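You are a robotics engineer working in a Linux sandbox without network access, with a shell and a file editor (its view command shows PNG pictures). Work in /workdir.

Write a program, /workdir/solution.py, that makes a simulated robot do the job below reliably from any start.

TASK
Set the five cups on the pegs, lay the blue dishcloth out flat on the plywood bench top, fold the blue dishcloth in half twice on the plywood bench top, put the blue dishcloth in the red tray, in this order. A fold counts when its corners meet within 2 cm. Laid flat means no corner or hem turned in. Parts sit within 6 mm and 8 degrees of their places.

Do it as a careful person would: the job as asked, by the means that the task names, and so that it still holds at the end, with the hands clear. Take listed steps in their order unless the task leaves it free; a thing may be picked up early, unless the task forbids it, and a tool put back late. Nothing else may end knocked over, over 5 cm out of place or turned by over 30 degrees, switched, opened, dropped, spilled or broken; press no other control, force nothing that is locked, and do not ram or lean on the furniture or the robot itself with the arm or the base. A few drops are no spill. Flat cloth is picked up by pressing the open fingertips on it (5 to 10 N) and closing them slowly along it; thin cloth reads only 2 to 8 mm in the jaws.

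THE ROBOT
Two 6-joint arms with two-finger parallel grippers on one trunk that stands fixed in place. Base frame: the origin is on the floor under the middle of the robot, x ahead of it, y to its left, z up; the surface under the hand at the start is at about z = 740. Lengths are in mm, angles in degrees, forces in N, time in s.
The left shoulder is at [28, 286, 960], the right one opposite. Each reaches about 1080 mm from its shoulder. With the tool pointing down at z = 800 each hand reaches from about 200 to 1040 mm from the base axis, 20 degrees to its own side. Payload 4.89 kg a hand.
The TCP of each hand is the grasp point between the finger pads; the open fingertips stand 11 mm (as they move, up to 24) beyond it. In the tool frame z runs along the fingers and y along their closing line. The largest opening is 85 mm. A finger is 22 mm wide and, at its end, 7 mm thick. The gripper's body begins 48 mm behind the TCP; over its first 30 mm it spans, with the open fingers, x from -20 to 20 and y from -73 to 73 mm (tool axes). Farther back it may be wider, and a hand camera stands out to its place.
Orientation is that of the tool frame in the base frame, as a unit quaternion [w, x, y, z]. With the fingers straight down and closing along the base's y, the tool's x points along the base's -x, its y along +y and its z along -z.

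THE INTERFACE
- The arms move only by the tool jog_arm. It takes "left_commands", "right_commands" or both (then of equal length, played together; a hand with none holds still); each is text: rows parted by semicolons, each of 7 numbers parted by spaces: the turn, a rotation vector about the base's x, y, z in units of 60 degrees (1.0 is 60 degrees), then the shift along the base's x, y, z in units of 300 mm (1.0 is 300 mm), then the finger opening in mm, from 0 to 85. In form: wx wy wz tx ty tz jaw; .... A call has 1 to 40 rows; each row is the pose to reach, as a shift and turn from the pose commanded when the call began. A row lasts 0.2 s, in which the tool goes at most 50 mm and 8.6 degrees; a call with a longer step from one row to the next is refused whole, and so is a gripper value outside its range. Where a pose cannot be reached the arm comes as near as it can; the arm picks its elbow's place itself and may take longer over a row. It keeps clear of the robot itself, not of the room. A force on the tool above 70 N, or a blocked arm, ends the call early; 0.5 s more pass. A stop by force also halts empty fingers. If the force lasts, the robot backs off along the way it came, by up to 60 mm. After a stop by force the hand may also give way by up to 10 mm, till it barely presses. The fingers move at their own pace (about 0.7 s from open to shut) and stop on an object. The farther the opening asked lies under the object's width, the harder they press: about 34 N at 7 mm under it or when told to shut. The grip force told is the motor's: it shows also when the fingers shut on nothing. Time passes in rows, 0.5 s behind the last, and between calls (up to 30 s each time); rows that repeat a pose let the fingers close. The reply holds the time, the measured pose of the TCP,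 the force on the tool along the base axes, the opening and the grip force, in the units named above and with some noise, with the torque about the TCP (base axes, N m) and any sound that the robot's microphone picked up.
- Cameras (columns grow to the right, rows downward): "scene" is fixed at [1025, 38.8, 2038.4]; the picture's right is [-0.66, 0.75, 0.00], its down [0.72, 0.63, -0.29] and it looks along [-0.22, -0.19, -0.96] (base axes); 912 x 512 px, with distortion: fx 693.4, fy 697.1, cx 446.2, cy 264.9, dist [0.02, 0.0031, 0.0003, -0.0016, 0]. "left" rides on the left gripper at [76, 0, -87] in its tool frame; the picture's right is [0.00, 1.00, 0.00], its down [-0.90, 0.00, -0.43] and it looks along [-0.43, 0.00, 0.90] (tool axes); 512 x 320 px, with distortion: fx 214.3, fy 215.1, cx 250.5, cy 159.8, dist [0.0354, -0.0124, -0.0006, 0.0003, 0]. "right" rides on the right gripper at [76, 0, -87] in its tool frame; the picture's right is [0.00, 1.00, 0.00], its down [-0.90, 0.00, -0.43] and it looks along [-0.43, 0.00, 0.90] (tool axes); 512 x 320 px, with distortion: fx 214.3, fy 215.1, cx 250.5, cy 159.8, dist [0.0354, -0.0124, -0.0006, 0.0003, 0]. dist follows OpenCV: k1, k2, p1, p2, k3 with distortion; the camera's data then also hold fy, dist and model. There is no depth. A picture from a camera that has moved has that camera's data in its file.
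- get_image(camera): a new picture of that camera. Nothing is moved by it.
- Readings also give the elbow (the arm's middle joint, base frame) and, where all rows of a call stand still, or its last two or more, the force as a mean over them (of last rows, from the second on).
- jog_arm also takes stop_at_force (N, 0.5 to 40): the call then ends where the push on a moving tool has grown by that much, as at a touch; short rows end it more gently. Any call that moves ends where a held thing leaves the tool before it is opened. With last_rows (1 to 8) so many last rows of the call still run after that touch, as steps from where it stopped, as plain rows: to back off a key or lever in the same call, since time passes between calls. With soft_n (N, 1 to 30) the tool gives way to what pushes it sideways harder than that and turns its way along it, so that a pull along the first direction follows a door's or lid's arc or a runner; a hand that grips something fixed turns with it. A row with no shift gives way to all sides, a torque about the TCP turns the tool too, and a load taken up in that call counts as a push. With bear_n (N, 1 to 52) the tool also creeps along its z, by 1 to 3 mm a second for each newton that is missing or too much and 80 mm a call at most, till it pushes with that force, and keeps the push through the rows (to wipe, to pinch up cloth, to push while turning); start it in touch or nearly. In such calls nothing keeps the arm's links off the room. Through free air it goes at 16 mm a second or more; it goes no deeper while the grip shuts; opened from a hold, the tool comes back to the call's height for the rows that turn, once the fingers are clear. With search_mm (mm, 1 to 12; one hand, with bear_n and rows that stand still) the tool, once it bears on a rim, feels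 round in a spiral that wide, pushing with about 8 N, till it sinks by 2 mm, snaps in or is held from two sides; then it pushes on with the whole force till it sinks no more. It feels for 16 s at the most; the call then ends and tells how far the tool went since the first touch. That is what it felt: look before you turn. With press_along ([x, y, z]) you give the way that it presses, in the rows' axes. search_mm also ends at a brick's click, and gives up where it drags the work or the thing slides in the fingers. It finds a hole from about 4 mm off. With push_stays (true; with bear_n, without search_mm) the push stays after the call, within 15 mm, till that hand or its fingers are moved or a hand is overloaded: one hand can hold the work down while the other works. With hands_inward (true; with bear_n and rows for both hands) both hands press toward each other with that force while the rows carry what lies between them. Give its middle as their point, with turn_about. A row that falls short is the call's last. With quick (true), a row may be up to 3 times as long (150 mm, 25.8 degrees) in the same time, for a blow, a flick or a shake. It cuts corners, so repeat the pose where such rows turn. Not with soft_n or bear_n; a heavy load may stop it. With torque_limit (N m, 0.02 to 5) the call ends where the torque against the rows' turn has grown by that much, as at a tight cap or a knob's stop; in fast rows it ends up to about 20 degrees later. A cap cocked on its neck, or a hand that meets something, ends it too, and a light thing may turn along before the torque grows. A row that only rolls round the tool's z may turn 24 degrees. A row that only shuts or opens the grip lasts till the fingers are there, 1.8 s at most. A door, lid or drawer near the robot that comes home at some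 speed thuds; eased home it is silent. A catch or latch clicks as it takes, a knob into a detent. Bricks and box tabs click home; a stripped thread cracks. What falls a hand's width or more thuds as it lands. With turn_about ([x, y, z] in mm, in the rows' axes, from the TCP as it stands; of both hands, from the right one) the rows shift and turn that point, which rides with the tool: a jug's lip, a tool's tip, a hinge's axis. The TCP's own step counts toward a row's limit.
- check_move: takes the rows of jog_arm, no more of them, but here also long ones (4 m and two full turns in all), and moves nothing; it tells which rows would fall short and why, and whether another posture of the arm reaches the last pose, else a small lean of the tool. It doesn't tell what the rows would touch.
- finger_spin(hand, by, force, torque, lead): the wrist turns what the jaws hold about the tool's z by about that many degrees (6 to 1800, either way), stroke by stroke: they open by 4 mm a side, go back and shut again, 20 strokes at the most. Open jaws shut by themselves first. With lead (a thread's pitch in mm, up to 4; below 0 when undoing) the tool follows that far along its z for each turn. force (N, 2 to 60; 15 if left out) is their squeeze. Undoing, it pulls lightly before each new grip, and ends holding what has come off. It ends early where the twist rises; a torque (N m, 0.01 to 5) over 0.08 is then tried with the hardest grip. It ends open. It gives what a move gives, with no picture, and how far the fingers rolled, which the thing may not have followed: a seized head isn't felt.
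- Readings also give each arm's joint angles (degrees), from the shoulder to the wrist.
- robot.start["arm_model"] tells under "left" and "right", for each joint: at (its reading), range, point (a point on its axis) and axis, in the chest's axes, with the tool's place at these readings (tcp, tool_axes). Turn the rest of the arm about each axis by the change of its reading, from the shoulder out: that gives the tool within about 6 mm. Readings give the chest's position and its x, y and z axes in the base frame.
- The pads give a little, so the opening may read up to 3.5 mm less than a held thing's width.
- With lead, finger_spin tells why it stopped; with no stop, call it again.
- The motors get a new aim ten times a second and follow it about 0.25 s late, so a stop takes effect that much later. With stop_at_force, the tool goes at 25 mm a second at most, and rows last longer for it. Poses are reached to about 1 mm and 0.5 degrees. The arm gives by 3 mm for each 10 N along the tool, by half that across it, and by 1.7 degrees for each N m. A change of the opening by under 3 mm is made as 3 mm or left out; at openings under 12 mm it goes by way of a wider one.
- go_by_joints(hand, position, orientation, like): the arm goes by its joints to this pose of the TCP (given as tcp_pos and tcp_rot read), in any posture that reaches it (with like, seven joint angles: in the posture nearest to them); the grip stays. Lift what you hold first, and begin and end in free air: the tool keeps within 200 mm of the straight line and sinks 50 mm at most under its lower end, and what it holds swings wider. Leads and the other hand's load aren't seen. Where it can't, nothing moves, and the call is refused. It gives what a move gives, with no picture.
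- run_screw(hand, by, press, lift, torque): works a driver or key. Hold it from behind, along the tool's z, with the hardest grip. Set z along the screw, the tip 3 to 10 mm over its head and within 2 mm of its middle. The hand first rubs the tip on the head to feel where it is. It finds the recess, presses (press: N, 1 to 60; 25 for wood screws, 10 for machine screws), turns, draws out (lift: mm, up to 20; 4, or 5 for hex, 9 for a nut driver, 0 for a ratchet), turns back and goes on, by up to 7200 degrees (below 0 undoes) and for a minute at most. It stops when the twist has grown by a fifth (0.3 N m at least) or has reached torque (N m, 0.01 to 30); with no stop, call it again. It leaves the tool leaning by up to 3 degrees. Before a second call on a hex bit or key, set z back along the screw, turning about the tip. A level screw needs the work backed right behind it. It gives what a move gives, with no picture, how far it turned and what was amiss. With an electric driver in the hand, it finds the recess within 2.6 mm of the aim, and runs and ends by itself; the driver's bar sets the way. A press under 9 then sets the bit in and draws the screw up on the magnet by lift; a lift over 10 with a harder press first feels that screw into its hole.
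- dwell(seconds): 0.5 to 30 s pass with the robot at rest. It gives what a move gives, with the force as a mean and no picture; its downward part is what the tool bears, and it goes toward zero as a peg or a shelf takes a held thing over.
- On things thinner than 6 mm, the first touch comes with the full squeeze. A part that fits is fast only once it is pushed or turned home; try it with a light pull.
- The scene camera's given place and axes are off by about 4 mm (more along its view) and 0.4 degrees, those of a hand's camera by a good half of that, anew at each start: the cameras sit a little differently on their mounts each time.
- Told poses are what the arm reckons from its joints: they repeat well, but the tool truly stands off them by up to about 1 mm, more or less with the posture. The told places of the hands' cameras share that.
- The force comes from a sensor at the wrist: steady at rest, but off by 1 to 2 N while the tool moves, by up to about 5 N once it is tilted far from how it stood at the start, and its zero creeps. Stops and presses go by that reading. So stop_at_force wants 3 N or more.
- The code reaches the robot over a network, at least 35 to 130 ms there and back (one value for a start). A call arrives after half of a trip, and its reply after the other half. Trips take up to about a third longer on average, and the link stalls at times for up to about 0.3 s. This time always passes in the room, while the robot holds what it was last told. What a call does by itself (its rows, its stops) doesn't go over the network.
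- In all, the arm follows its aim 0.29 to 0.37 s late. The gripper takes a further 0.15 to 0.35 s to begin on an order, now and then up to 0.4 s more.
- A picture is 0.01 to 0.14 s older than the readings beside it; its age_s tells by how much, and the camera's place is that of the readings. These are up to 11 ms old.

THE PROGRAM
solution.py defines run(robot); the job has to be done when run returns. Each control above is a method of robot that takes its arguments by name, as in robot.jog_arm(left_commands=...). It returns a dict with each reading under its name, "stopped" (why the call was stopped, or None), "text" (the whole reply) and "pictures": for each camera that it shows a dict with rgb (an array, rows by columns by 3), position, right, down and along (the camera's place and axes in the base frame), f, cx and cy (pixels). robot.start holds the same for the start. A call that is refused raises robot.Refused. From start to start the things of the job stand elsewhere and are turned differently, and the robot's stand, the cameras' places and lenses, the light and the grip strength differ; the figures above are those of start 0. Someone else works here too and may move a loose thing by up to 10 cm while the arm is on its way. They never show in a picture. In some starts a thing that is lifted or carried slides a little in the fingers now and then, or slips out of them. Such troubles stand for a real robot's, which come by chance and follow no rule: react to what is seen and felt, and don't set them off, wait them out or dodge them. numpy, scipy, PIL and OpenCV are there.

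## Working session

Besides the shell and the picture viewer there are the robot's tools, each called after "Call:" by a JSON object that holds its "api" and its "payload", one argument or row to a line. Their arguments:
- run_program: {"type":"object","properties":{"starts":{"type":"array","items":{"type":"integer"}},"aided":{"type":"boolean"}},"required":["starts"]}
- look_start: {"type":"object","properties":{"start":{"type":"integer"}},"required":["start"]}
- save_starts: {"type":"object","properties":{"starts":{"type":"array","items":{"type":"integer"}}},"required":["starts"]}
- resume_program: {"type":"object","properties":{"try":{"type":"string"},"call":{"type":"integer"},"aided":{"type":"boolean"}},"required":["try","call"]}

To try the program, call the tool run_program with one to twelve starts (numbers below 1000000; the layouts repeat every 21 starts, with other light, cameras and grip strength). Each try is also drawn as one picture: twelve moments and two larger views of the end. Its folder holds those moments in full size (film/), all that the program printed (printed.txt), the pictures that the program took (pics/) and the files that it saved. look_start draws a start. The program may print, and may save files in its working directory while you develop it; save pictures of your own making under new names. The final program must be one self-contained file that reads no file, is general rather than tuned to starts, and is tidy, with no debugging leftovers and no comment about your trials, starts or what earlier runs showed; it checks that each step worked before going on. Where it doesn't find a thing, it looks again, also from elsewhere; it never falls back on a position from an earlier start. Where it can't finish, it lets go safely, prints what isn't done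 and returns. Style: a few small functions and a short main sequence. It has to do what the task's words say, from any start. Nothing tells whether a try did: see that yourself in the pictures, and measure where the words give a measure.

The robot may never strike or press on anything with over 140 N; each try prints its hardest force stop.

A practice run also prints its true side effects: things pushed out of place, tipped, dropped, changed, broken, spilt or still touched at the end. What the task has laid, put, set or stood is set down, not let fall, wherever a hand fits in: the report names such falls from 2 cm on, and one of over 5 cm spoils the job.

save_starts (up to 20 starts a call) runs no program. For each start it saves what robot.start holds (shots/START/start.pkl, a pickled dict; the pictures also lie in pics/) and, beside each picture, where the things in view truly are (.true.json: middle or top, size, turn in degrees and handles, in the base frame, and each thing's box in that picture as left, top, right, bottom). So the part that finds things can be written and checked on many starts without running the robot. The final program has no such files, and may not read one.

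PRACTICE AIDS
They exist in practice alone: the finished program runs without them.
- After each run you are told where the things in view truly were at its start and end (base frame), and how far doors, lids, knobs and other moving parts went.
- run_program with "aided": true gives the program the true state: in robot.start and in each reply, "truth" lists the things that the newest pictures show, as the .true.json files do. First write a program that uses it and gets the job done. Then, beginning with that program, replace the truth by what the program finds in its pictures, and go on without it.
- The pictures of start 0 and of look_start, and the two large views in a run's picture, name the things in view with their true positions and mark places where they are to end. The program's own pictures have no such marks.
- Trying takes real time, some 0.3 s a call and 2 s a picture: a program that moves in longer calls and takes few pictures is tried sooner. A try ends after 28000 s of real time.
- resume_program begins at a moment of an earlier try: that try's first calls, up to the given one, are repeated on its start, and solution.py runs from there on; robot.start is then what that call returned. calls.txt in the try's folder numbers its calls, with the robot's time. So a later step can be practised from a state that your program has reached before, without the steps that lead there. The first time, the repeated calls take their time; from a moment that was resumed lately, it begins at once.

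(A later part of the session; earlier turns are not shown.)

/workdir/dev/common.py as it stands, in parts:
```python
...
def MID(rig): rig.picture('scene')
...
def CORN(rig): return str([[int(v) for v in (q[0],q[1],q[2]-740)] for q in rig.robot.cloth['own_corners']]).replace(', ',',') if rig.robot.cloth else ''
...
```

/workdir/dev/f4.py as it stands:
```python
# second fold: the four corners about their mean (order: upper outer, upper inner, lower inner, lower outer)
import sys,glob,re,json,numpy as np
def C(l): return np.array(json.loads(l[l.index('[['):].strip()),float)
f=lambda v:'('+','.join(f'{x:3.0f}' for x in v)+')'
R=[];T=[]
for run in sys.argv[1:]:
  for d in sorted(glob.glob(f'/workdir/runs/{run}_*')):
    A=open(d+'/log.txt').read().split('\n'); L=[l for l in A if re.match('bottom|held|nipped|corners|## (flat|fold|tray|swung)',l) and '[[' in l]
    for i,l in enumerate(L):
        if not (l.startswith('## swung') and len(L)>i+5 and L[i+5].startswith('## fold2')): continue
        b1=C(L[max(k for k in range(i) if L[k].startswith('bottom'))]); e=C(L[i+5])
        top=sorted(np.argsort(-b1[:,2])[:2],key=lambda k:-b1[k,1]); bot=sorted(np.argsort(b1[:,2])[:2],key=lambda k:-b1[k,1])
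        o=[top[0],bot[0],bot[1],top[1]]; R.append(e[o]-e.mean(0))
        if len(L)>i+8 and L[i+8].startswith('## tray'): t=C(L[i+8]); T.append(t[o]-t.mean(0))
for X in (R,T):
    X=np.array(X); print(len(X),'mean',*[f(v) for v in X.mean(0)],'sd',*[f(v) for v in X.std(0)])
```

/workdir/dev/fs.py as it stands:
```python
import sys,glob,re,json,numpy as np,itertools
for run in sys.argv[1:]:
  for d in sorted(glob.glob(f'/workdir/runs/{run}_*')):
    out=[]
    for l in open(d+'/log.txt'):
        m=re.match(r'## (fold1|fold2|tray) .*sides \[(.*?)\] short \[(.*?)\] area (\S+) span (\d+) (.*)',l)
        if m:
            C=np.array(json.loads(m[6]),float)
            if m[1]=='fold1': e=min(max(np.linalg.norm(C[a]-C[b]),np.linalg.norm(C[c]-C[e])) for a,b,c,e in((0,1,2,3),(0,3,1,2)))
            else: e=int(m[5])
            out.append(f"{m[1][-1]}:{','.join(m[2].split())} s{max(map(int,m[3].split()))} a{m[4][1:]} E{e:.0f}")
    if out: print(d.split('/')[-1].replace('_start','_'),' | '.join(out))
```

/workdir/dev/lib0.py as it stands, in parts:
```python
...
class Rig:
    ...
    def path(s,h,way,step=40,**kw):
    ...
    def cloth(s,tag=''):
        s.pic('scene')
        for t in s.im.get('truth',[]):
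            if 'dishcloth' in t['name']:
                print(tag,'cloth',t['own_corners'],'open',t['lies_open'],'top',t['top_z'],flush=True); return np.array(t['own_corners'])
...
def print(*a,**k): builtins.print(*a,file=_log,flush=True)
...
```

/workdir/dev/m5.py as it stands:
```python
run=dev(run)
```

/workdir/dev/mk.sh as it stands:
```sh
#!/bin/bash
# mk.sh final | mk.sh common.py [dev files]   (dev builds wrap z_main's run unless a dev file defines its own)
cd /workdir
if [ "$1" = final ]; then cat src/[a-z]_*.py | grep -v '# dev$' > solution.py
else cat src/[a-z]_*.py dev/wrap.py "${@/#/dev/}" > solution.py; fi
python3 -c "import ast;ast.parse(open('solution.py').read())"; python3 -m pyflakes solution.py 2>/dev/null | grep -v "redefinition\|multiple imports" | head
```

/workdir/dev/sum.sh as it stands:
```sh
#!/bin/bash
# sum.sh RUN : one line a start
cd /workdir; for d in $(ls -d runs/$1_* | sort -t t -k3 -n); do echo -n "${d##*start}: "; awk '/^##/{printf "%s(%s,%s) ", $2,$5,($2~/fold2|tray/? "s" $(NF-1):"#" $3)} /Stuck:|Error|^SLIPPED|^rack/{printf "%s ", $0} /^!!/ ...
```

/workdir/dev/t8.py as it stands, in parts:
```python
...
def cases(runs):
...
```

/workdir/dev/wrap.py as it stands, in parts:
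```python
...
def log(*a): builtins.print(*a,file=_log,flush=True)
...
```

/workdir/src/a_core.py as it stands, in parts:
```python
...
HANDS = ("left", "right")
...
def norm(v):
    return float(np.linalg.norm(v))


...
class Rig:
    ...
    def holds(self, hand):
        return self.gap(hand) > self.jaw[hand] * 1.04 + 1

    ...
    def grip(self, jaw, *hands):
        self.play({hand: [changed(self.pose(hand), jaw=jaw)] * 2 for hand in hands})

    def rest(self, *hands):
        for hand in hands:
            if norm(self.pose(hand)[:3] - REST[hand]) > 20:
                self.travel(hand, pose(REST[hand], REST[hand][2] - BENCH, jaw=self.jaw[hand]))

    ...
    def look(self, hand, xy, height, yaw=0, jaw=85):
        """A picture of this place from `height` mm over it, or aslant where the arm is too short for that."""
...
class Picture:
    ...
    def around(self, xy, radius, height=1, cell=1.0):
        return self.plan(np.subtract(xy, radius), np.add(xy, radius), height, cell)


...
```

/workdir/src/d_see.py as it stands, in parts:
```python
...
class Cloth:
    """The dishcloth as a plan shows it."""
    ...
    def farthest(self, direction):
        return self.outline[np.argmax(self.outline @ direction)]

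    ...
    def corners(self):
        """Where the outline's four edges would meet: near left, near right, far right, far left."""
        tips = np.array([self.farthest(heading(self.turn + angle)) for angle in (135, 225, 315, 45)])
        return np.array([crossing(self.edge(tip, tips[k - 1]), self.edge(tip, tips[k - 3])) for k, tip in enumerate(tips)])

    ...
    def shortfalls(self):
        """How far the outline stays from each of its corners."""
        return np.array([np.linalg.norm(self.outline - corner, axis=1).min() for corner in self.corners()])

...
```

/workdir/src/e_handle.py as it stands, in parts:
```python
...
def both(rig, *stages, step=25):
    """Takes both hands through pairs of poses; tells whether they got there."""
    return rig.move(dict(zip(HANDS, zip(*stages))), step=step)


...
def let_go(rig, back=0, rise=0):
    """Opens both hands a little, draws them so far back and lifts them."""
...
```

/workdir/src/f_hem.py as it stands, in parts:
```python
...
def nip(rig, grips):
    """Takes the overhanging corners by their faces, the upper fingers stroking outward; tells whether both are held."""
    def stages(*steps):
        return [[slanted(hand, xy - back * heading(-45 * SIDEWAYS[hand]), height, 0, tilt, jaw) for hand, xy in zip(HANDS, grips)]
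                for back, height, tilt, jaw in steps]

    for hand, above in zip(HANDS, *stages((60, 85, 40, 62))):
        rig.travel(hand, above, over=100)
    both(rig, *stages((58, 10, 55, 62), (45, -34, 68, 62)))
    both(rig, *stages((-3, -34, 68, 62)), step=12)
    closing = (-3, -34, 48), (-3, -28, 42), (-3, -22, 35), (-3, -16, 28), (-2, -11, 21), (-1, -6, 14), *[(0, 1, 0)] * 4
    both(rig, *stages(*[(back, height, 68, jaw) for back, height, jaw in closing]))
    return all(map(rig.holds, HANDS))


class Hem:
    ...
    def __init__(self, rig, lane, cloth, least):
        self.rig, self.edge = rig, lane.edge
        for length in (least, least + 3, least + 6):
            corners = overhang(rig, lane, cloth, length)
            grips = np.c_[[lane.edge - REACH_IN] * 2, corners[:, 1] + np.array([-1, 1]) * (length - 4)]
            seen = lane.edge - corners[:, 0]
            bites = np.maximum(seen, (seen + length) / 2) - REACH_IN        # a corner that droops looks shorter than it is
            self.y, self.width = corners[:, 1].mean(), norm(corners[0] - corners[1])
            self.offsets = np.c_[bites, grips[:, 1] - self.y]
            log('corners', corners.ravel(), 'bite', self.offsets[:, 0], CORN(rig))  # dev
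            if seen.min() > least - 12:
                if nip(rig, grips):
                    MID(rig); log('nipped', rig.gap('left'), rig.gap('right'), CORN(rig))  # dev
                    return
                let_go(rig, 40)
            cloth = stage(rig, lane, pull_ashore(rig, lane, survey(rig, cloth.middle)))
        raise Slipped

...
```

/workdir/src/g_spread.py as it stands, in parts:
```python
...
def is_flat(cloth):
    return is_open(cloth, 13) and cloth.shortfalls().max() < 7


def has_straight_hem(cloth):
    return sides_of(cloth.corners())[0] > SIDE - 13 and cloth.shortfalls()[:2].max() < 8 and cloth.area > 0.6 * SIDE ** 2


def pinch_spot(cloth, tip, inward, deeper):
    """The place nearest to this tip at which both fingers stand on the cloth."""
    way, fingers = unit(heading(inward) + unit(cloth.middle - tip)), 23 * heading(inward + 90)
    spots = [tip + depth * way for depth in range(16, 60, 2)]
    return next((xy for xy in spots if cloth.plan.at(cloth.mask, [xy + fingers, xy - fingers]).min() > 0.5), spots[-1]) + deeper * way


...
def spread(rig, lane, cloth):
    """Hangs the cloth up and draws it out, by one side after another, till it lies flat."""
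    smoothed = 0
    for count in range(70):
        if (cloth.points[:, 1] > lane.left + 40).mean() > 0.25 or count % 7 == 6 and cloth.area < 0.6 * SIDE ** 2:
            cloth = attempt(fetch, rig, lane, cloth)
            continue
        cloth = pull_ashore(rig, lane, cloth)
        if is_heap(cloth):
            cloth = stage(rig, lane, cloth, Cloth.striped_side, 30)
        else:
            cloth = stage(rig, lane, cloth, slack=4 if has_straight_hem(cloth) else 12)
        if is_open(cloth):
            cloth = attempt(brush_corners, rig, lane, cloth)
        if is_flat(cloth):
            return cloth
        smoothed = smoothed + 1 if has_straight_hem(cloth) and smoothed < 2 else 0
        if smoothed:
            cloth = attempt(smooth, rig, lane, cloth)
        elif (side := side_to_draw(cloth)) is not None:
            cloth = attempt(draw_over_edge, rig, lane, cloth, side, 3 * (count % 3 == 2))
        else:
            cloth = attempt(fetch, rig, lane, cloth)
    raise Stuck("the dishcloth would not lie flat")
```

```bash
cd /workdir; python3 dev/fs.py 053 | cut -c1-330; dev/sum.sh 053 | sed 's/([0-9.]*,#[0-9]*)//g' | cut -c1-500; python3 dev/f3.py 053; python3 dev/f4.py 053; python3 dev/t8.py 053
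```

```text
053_1 1:289,288,285,292 s8 a.97 E289
053_107 1:296,147,297,144 s3 a.52 E6 | 2:153,150,145,147 s5 a.27 E17 | y:157,159,150,155 s9 a.29 E15 | 1:297,145,298,145 s2 a.52 E9 | 2:146,152,154,151 s3 a.28 E18 | y:152,159,155,148 s7 a.28 E21
053_110 1:295,271,291,264 s3 a.95 E284 | 1:296,284,292,276 s5 a.98 E290 | 1:294,259,292,284 s6 a.96 E294 | 1:300,282,289,281 s7 a.99 E293 | 1:299,281,289,283 s6 a.99 E292 | 1:295,277,294,271 s3 a.97 E288 | 1:296,283,291,282 s5 a.98 E291 | 1:307,144,295,146 s14 a.52 E19 | 1:293,293,293,291 s5 a.01 E293 | 1:298,275,296,283 s10 a.9
053_116 1:294,146,294,145 s3 a.51 E10 | 2:155,277,142,267 s9 a.47 E285 | 1:286,269,284,272 s9 a.88 E282
053_51 1:296,289,292,296 s8 a.99 E291 | 1:299,288,295,292 s9 a.99 E292 | 1:299,288,290,297 s8 a.99 E291 | 1:300,289,291,299 s11 a.00 E291
053_65 1:292,245,296,282 s3 a.95 E289 | 1:303,143,296,144 s4 a.52 E19 | 2:153,157,146,148 s8 a.28 E17 | 1:297,143,297,141 s2 a.51 E18 | 2:153,156,149,148 s6 a.28 E22 | y:155,138,150,147 s8 a.26 E22 | 1:295,143,295,145 s1 a.52 E11 | 2:152,150,147,151 s4 a.27 E18 | y:150,150,149,152 s2 a.27 E15
1: near left left brush face SLIPPED smooth 217 3.2 1.5 near near fetch left near left left brush flat SLIPPED fold 453 27.2 31.6 fold1 brush flat SLIPPED fold 501 26.9 36.7 t=1191
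51: near near near near near SLIPPED draw_over_edge 253 2.3 0.0 fetch fetch near left face SLIPPED smooth 399 27.3 36.8 face SLIPPED smooth 439 37.2 2.1 near face SLIPPED smooth 507 30.9 1.7 face SLIPPED smooth 539 27.3 34.9 left left left brush flat SLIPPED fold 647 27.3 37.6 fold1 brush flat SLIPPED fold 695 1.7 27.3 fold1 brush face SLIPPED smooth 743 30.0 2.1 brush flat SLIPPED fold 791 26.9 37.2 fold1 brush flat SLIPPED fold 839 27.3 36.8 fold1 brush face SLIPPED smooth 887 31.3 1.7 brush l
65: near left left left left left face brush flat SLIPPED fold 398 1.6 37.1 fold1 brush flat fold1 swung fold2(0.26,s17) near SLIPPED draw_over_edge 515 3.5 0.3 near face brush flat fold1 swung fold2(0.27,s22) SLIPPED lay_in_tray 729 5.1 41.6 tray(0.26,s22) near near left brush flat fold1 swung fold2(0.26,s18) tray(0.26,s15) t=2061
107: near left left brush flat fold1 swung fold2(0.26,s17) tray(0.26,s15) fetch left near left left brush flat fold1 swung fold2(0.27,s18) tray(0.26,s21) fetch near near near left left left brush left brush flat SLIPPED fold 857 1.6 36.8 t=1920
110: rack [ 715.  -349.    94.2] [  0.  208.1] near near left left brush flat SLIPPED fold 246 1.6 36.7 fold1 brush flat SLIPPED fold 294 1.6 30.8 fold1 brush flat SLIPPED fold 342 28.1 1.6 fold1 brush flat SLIPPED fold 390 26.9 36.7 fold1 brush flat SLIPPED fold 438 26.5 30.0 fold1 brush flat SLIPPED fold 486 2.0 33.1 fold1 brush flat SLIPPED fold 534 26.5 37.4 fold1 brush flat fold1 near near left face SLIPPED smooth 762 21.4 84.6 face SLIPPED smooth 848 2.0 28.5 near face SLIPPED smooth 924 2
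116: near face SLIPPED smooth 144 2.0 29.6 near face SLIPPED smooth 212 1.6 30.0 face SLIPPED smooth 252 1.6 39.4 left left brush flat fold1 swung SLIPPED fold 395 2.3 37.8 fold2(0.48,s285) left near near left near left left left face SLIPPED smooth 645 1.6 37.1 brush face left left left brush flat SLIPPED fold 810 1.6 28.5 fold1 brush flat SLIPPED fold 866 1.6 33.1 t=1983
053_107 bite (  6,  9) oz ( -3,  1) nip ( -2,  2, 11) ( -2, -1,  8) | seen ( -1,  0) held (  2,  2, 19) (  4, -3, 26) end ( -5,  2,  1) ( -1,  0,  6)
053_107 bite (  9,  6) oz (  5, -8) nip ( -3,  3,  5) ( -2, -2, 15) | seen ( -1, -2) held (  2,  0, 26) (  8, -2, 21) end (  1,  1,  9) (  1, -3,  1)
053_110 bite (  7,  7) oz ( -7, -8) nip (-11,  3, 21) ( -8, -3, 21) | seen ( -0, -4) held ( -1, -2, 30) (  1, -5, 23) end (-13,-13,  3) ( -2, -8,  4)
053_110 bite (  7,  9) oz (  5, -1) nip ( -4,  2,  6) ( -3, -3, 11) | seen ( -1, -2) held ( -1,  0, 20) (  5, -1, 23) end ( -8, -4,  1) (  1, -4,  1)
053_116 bite (  7,  7) oz (  0, -8) nip ( -2,  0,  9) ( -5,  1,  1) | seen ( -2, -1) held (  2,  3, 25) ( -3, -1, 25) end ( -8, -3,  6) ( -8, -2,  0)
053_65  bite (  8,  9) oz (  9, -3) nip ( -3, -1,  2) ( -7, -6, 14) | seen ( -2,  0) held (  0, -1, 26) (  0, -2, 30) end ( -9, -9, 14) ( -2, -7,  2)
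053_65  bite (  8,  7) oz ( -2, -3) nip ( -3,  2, 15) ( -8, -2, 13) | seen ( -1, -1) held (  3,  6, 28) (  4, -3, 22) end ( -9, -9, 13) ( -1, -2,  2)
053_65  bite (  9,  5) oz ( -8,  9) nip ( -3,  3, 22) (-10, -1, -1) | seen ( -3, -1) held (  4,  4, 23) ( -2,  0, 25) end ( -4,  2,  2) ( -4,  0, 10)
6 mean ( -2, -2,  6) ( -6,  2,  1) (  3,  2, -3) (  5, -2, -5) sd (  2,  5,  3) (  3,  5,  2) (  4,  6,  1) (  1,  5,  1)
4 mean ( -3,  1,  7) ( -4,  3, -0) (  2,  1, -2) (  5, -5, -5) sd (  3,  3,  3) (  2,  5,  4) (  4,  7,  2) (  1,  2,  2)
```

```bash
cd /workdir; grep -B14 -m1 '^SLIPPED fold' runs/053_start110/log.txt | cut -c1-175; grep -m1 '^edge' runs/053_start110/log.txt; python3 - <<'E'
p='src/f_hem.py'; s=open(p).read()
a=s.index("    both(rig, *stages((-3, -34, 68, 62)), step=12)"); b=s.index("    return all(map(rig.holds, HANDS))")
s=s[:a]+'''    both(rig, *stages((-3, -34, 68, 62), (-3, -12, 68, 62), (-2, -5, 68, 56), (-1, 0, 68, 46)), step=12)
    both(rig, *stages(*[(0, 1, 68, jaw) for jaw in (36, 26, 16, 0, 0, 0, 0)]))
'''+s[b:]
s=s.replace(", the upper fingers stroking outward;",";")
open(p,'w').write(s)
E
cat > dev/t10.py <<'E'
import sys; sys.path.insert(0,'/workdir/dev'); from t8 import *
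R=[]
for name,stage,s,P,q,edge,o,dn,gap in cases(sys.argv[1:]):
    c=Cloth(P.around(q,90)); k=np.linalg.norm(c.corners()-q,axis=1).argmin()
    inward=(dn[0]+dn[1]*(1 if s else -1))/1.414
    near=np.linalg.norm(c.points-q,axis=1)<18
    R.append((c.shortfalls()[k],name,stage[:2],s,o[2],inward,near.sum()))
print(len(R))
for r in sorted(R,reverse=True)[:22]: print('%.1f %s %s %d z%.0f in%.0f area %d'%r)
print()
for r in sorted(R,key=lambda r:-r[-1])[:16]: print('%.1f %s %s %d z%.0f in%.0f area %d'%r)
print(np.percentile([r[-1] for r in R],[10,50,75,90]))
E
python3 dev/t10.py 047 048 049 051 052
```

```text
  p239 right
corners [ 567.1 -309.2  565.1 -604.5] bite [6. 7.] [[857,-311,5],[853,-601,1],[563,-606,-7],[565,-309,-5]]
  j240 t=567 l [532.4, -287.7, 863.5] gap=62.4 g=0.1 F=[1.6, 1.4, -1.2] 
  j241 t=571 r [532.4, -625.9, 863.4] gap=62.4 g=0.2 F=[3.9, 2.6, 0.2] 
  j242 t=573 l [529.9, -285.3, 744.3] gap=62.4 g=0.1 F=[2.6, 0.9, -0.6] 
  j242 t=573 r [529.6, -629.5, 743.3] gap=62.4 g=0.1 F=[6.2, 3.8, 0.2] 
  j243 t=575 l [564.2, -318.4, 743.5] gap=62.4 g=0.2 F=[2.4, 1.7, -2.0] 
  j243 t=575 r [563.9, -594.4, 743.5] gap=62.4 g=0.1 F=[5.9, 3.4, 0.1] 
  j244 t=578 l [554.3, -309.7, 750.4] gap=1.6 g=36.5 F=[2.3, -2.5, -0.2] 
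  j244 t=578 r [559.9, -598.7, 737.1] gap=26.9 g=36.5 F=[32.4, 10.5, -44.7] 
  p245 scene
nipped 1.6 26.9 [[854,-307,5],[851,-600,1],[560,-604,-1],[559,-306,11]]
  j246 t=579 l [553.6, -309.0, 753.0] gap=1.6 g=36.6 F=[1.4, 1.4, -0.6] stopped in row 2 (right hand): the force on the tool passed its limit 
  j246 t=579 r [558.6, -597.6, 741.9] gap=36.7 g=0.1 F=[5.2, 3.9, 0.6] stopped in row 2 (right hand): the force on the tool passed its limit 
SLIPPED fold 246 1.6 36.7
edge 577.4 578.1
244
14.6 052_115 fl 1 z17 in-5 area 391
14.4 052_105 fa 0 z11 in4 area 331
14.3 049_49 fa 0 z11 in-1 area 284
12.8 048_18 fl 1 z20 in-4 area 291
12.5 052_107 fa 1 z13 in9 area 400
11.6 052_105 fa 1 z-13 in-4 area 371
11.5 051_63 fa 0 z-9 in-2 area 297
10.9 051_77 fl 1 z16 in-3 area 287
10.2 052_105 fa 0 z16 in-7 area 312
10.2 048_1 fl 1 z-15 in6 area 293
9.2 048_1 fa 1 z-14 in10 area 289
9.1 047_8 fa 0 z8 in1 area 383
9.1 049_56 fl 1 z16 in-4 area 320
9.1 052_105 fl 1 z-12 in-4 area 338
8.8 048_0 fl 1 z-6 in-1 area 306
8.6 052_107 fl 1 z14 in7 area 427
7.6 049_49 fl 0 z9 in-2 area 295
7.4 052_116 fl 1 z12 in-4 area 288
7.3 052_107 fl 1 z12 in10 area 380
7.2 049_54 fl 1 z-11 in-4 area 349
6.9 047_9 fl 1 z-10 in-4 area 329
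6.4 049_51 fl 1 z9 in10 area 385

8.6 052_107 fl 1 z14 in7 area 427
12.5 052_107 fa 1 z13 in9 area 400
14.6 052_115 fl 1 z17 in-5 area 391
6.4 049_51 fl 1 z9 in10 area 385
9.1 047_8 fa 0 z8 in1 area 383
1.5 052_105 fa 0 z-8 in-4 area 383
5.2 052_112 fl 1 z-14 in-2 area 383
7.3 052_107 fl 1 z12 in10 area 380
5.7 052_111 fl 0 z-15 in-10 area 375
5.2 052_105 fa 0 z6 in15 area 371
11.6 052_105 fa 1 z-13 in-4 area 371
7.2 049_54 fl 1 z-11 in-4 area 349
3.3 049_48 fl 1 z-13 in0 area 346
3.6 047_8 fa 0 z6 in2 area 343
9.1 052_105 fl 1 z-12 in-4 area 338
1.2 052_105 fa 0 z-9 in-3 area 338
[262. 287. 300. 317.]
```

```bash
cd /workdir; python3 - <<'E'
p='src/f_hem.py'; s=open(p).read()
s=s.replace('''    return all(map(rig.holds, HANDS))


class Hem''','''    if all(rig.holds(hand) and rig.gap(hand) < 14 for hand in HANDS):
        return True
    rig.grip(46, *HANDS)
    both(rig, *stages((45, -5, 68, 46), (60, 85, 40, 46)), step=12)
    rig.rest("left")
    return False


class Hem''')
s=s.replace('''            if seen.min() > least - 12:
                if nip(rig, grips):
                    MID(rig); log('nipped', rig.gap('left'), rig.gap('right'), CORN(rig))  # dev
                    return
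                let_go(rig, 40)
''','''            if seen.min() > least - 12 and nip(rig, grips):
                MID(rig); log('nipped', rig.gap('left'), rig.gap('right'), CORN(rig))  # dev
                return
''')
open(p,'w').write(s)
p='src/g_spread.py'; s=open(p).read()
s=s.replace('''def pinch_spot(''','''def is_curled(rig, corner):
    """Whether a corner curls up so far that it looks rounded from straight above."""
    view = Cloth(rig.look("right", corner, 170).around(corner, 90))
    log('curl', corner, (np.linalg.norm(view.points - view.farthest(corner - view.middle), axis=1) < 18).sum(), CORN(rig))  # dev
    return view.found and (np.linalg.norm(view.points - view.farthest(corner - view.middle), axis=1) < 18).sum() > 365


def pinch_spot(''')
s=s.replace("    smoothed = 0\n","    smoothed = laid = 0\n")
s=s.replace('''        if is_flat(cloth):
            return cloth
        smoothed = smoothed + 1 if has_straight_hem(cloth) and smoothed < 2 else 0
''','''            [is_curled(rig, corner) for corner in cloth.corners()[(2 if is_flat(cloth) else 0):]]  # dev
        if is_flat(cloth):
            laid += 1
            if laid > 4 or not any(is_curled(rig, corner) for corner in cloth.corners()[:2]):
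                return cloth
        smoothed = smoothed + 1 if has_straight_hem(cloth) and not is_flat(cloth) and smoothed < 2 else 0
''')
open(p,'w').write(s)
E
sed -n '/^def nip/,/^class Hem/p' src/f_hem.py; dev/mk.sh common.py m5.py
```

```text
def nip(rig, grips):
    """Takes the overhanging corners by their faces; tells whether both are held."""
    def stages(*steps):
        return [[slanted(hand, xy - back * heading(-45 * SIDEWAYS[hand]), height, 0, tilt, jaw) for hand, xy in zip(HANDS, grips)]
                for back, height, tilt, jaw in steps]

    for hand, above in zip(HANDS, *stages((60, 85, 40, 62))):
        rig.travel(hand, above, over=100)
    both(rig, *stages((58, 10, 55, 62), (45, -34, 68, 62)))
    both(rig, *stages((-3, -34, 68, 62), (-3, -12, 68, 62), (-2, -5, 68, 56), (-1, 0, 68, 46)), step=12)
    both(rig, *stages(*[(0, 1, 68, jaw) for jaw in (36, 26, 16, 0, 0, 0, 0)]))
    if all(rig.holds(hand) and rig.gap(hand) < 14 for hand in HANDS):
        return True
    rig.grip(46, *HANDS)
    both(rig, *stages((45, -5, 68, 46), (60, 85, 40, 46)), step=12)
    rig.rest("left")
    return False


class Hem:
```

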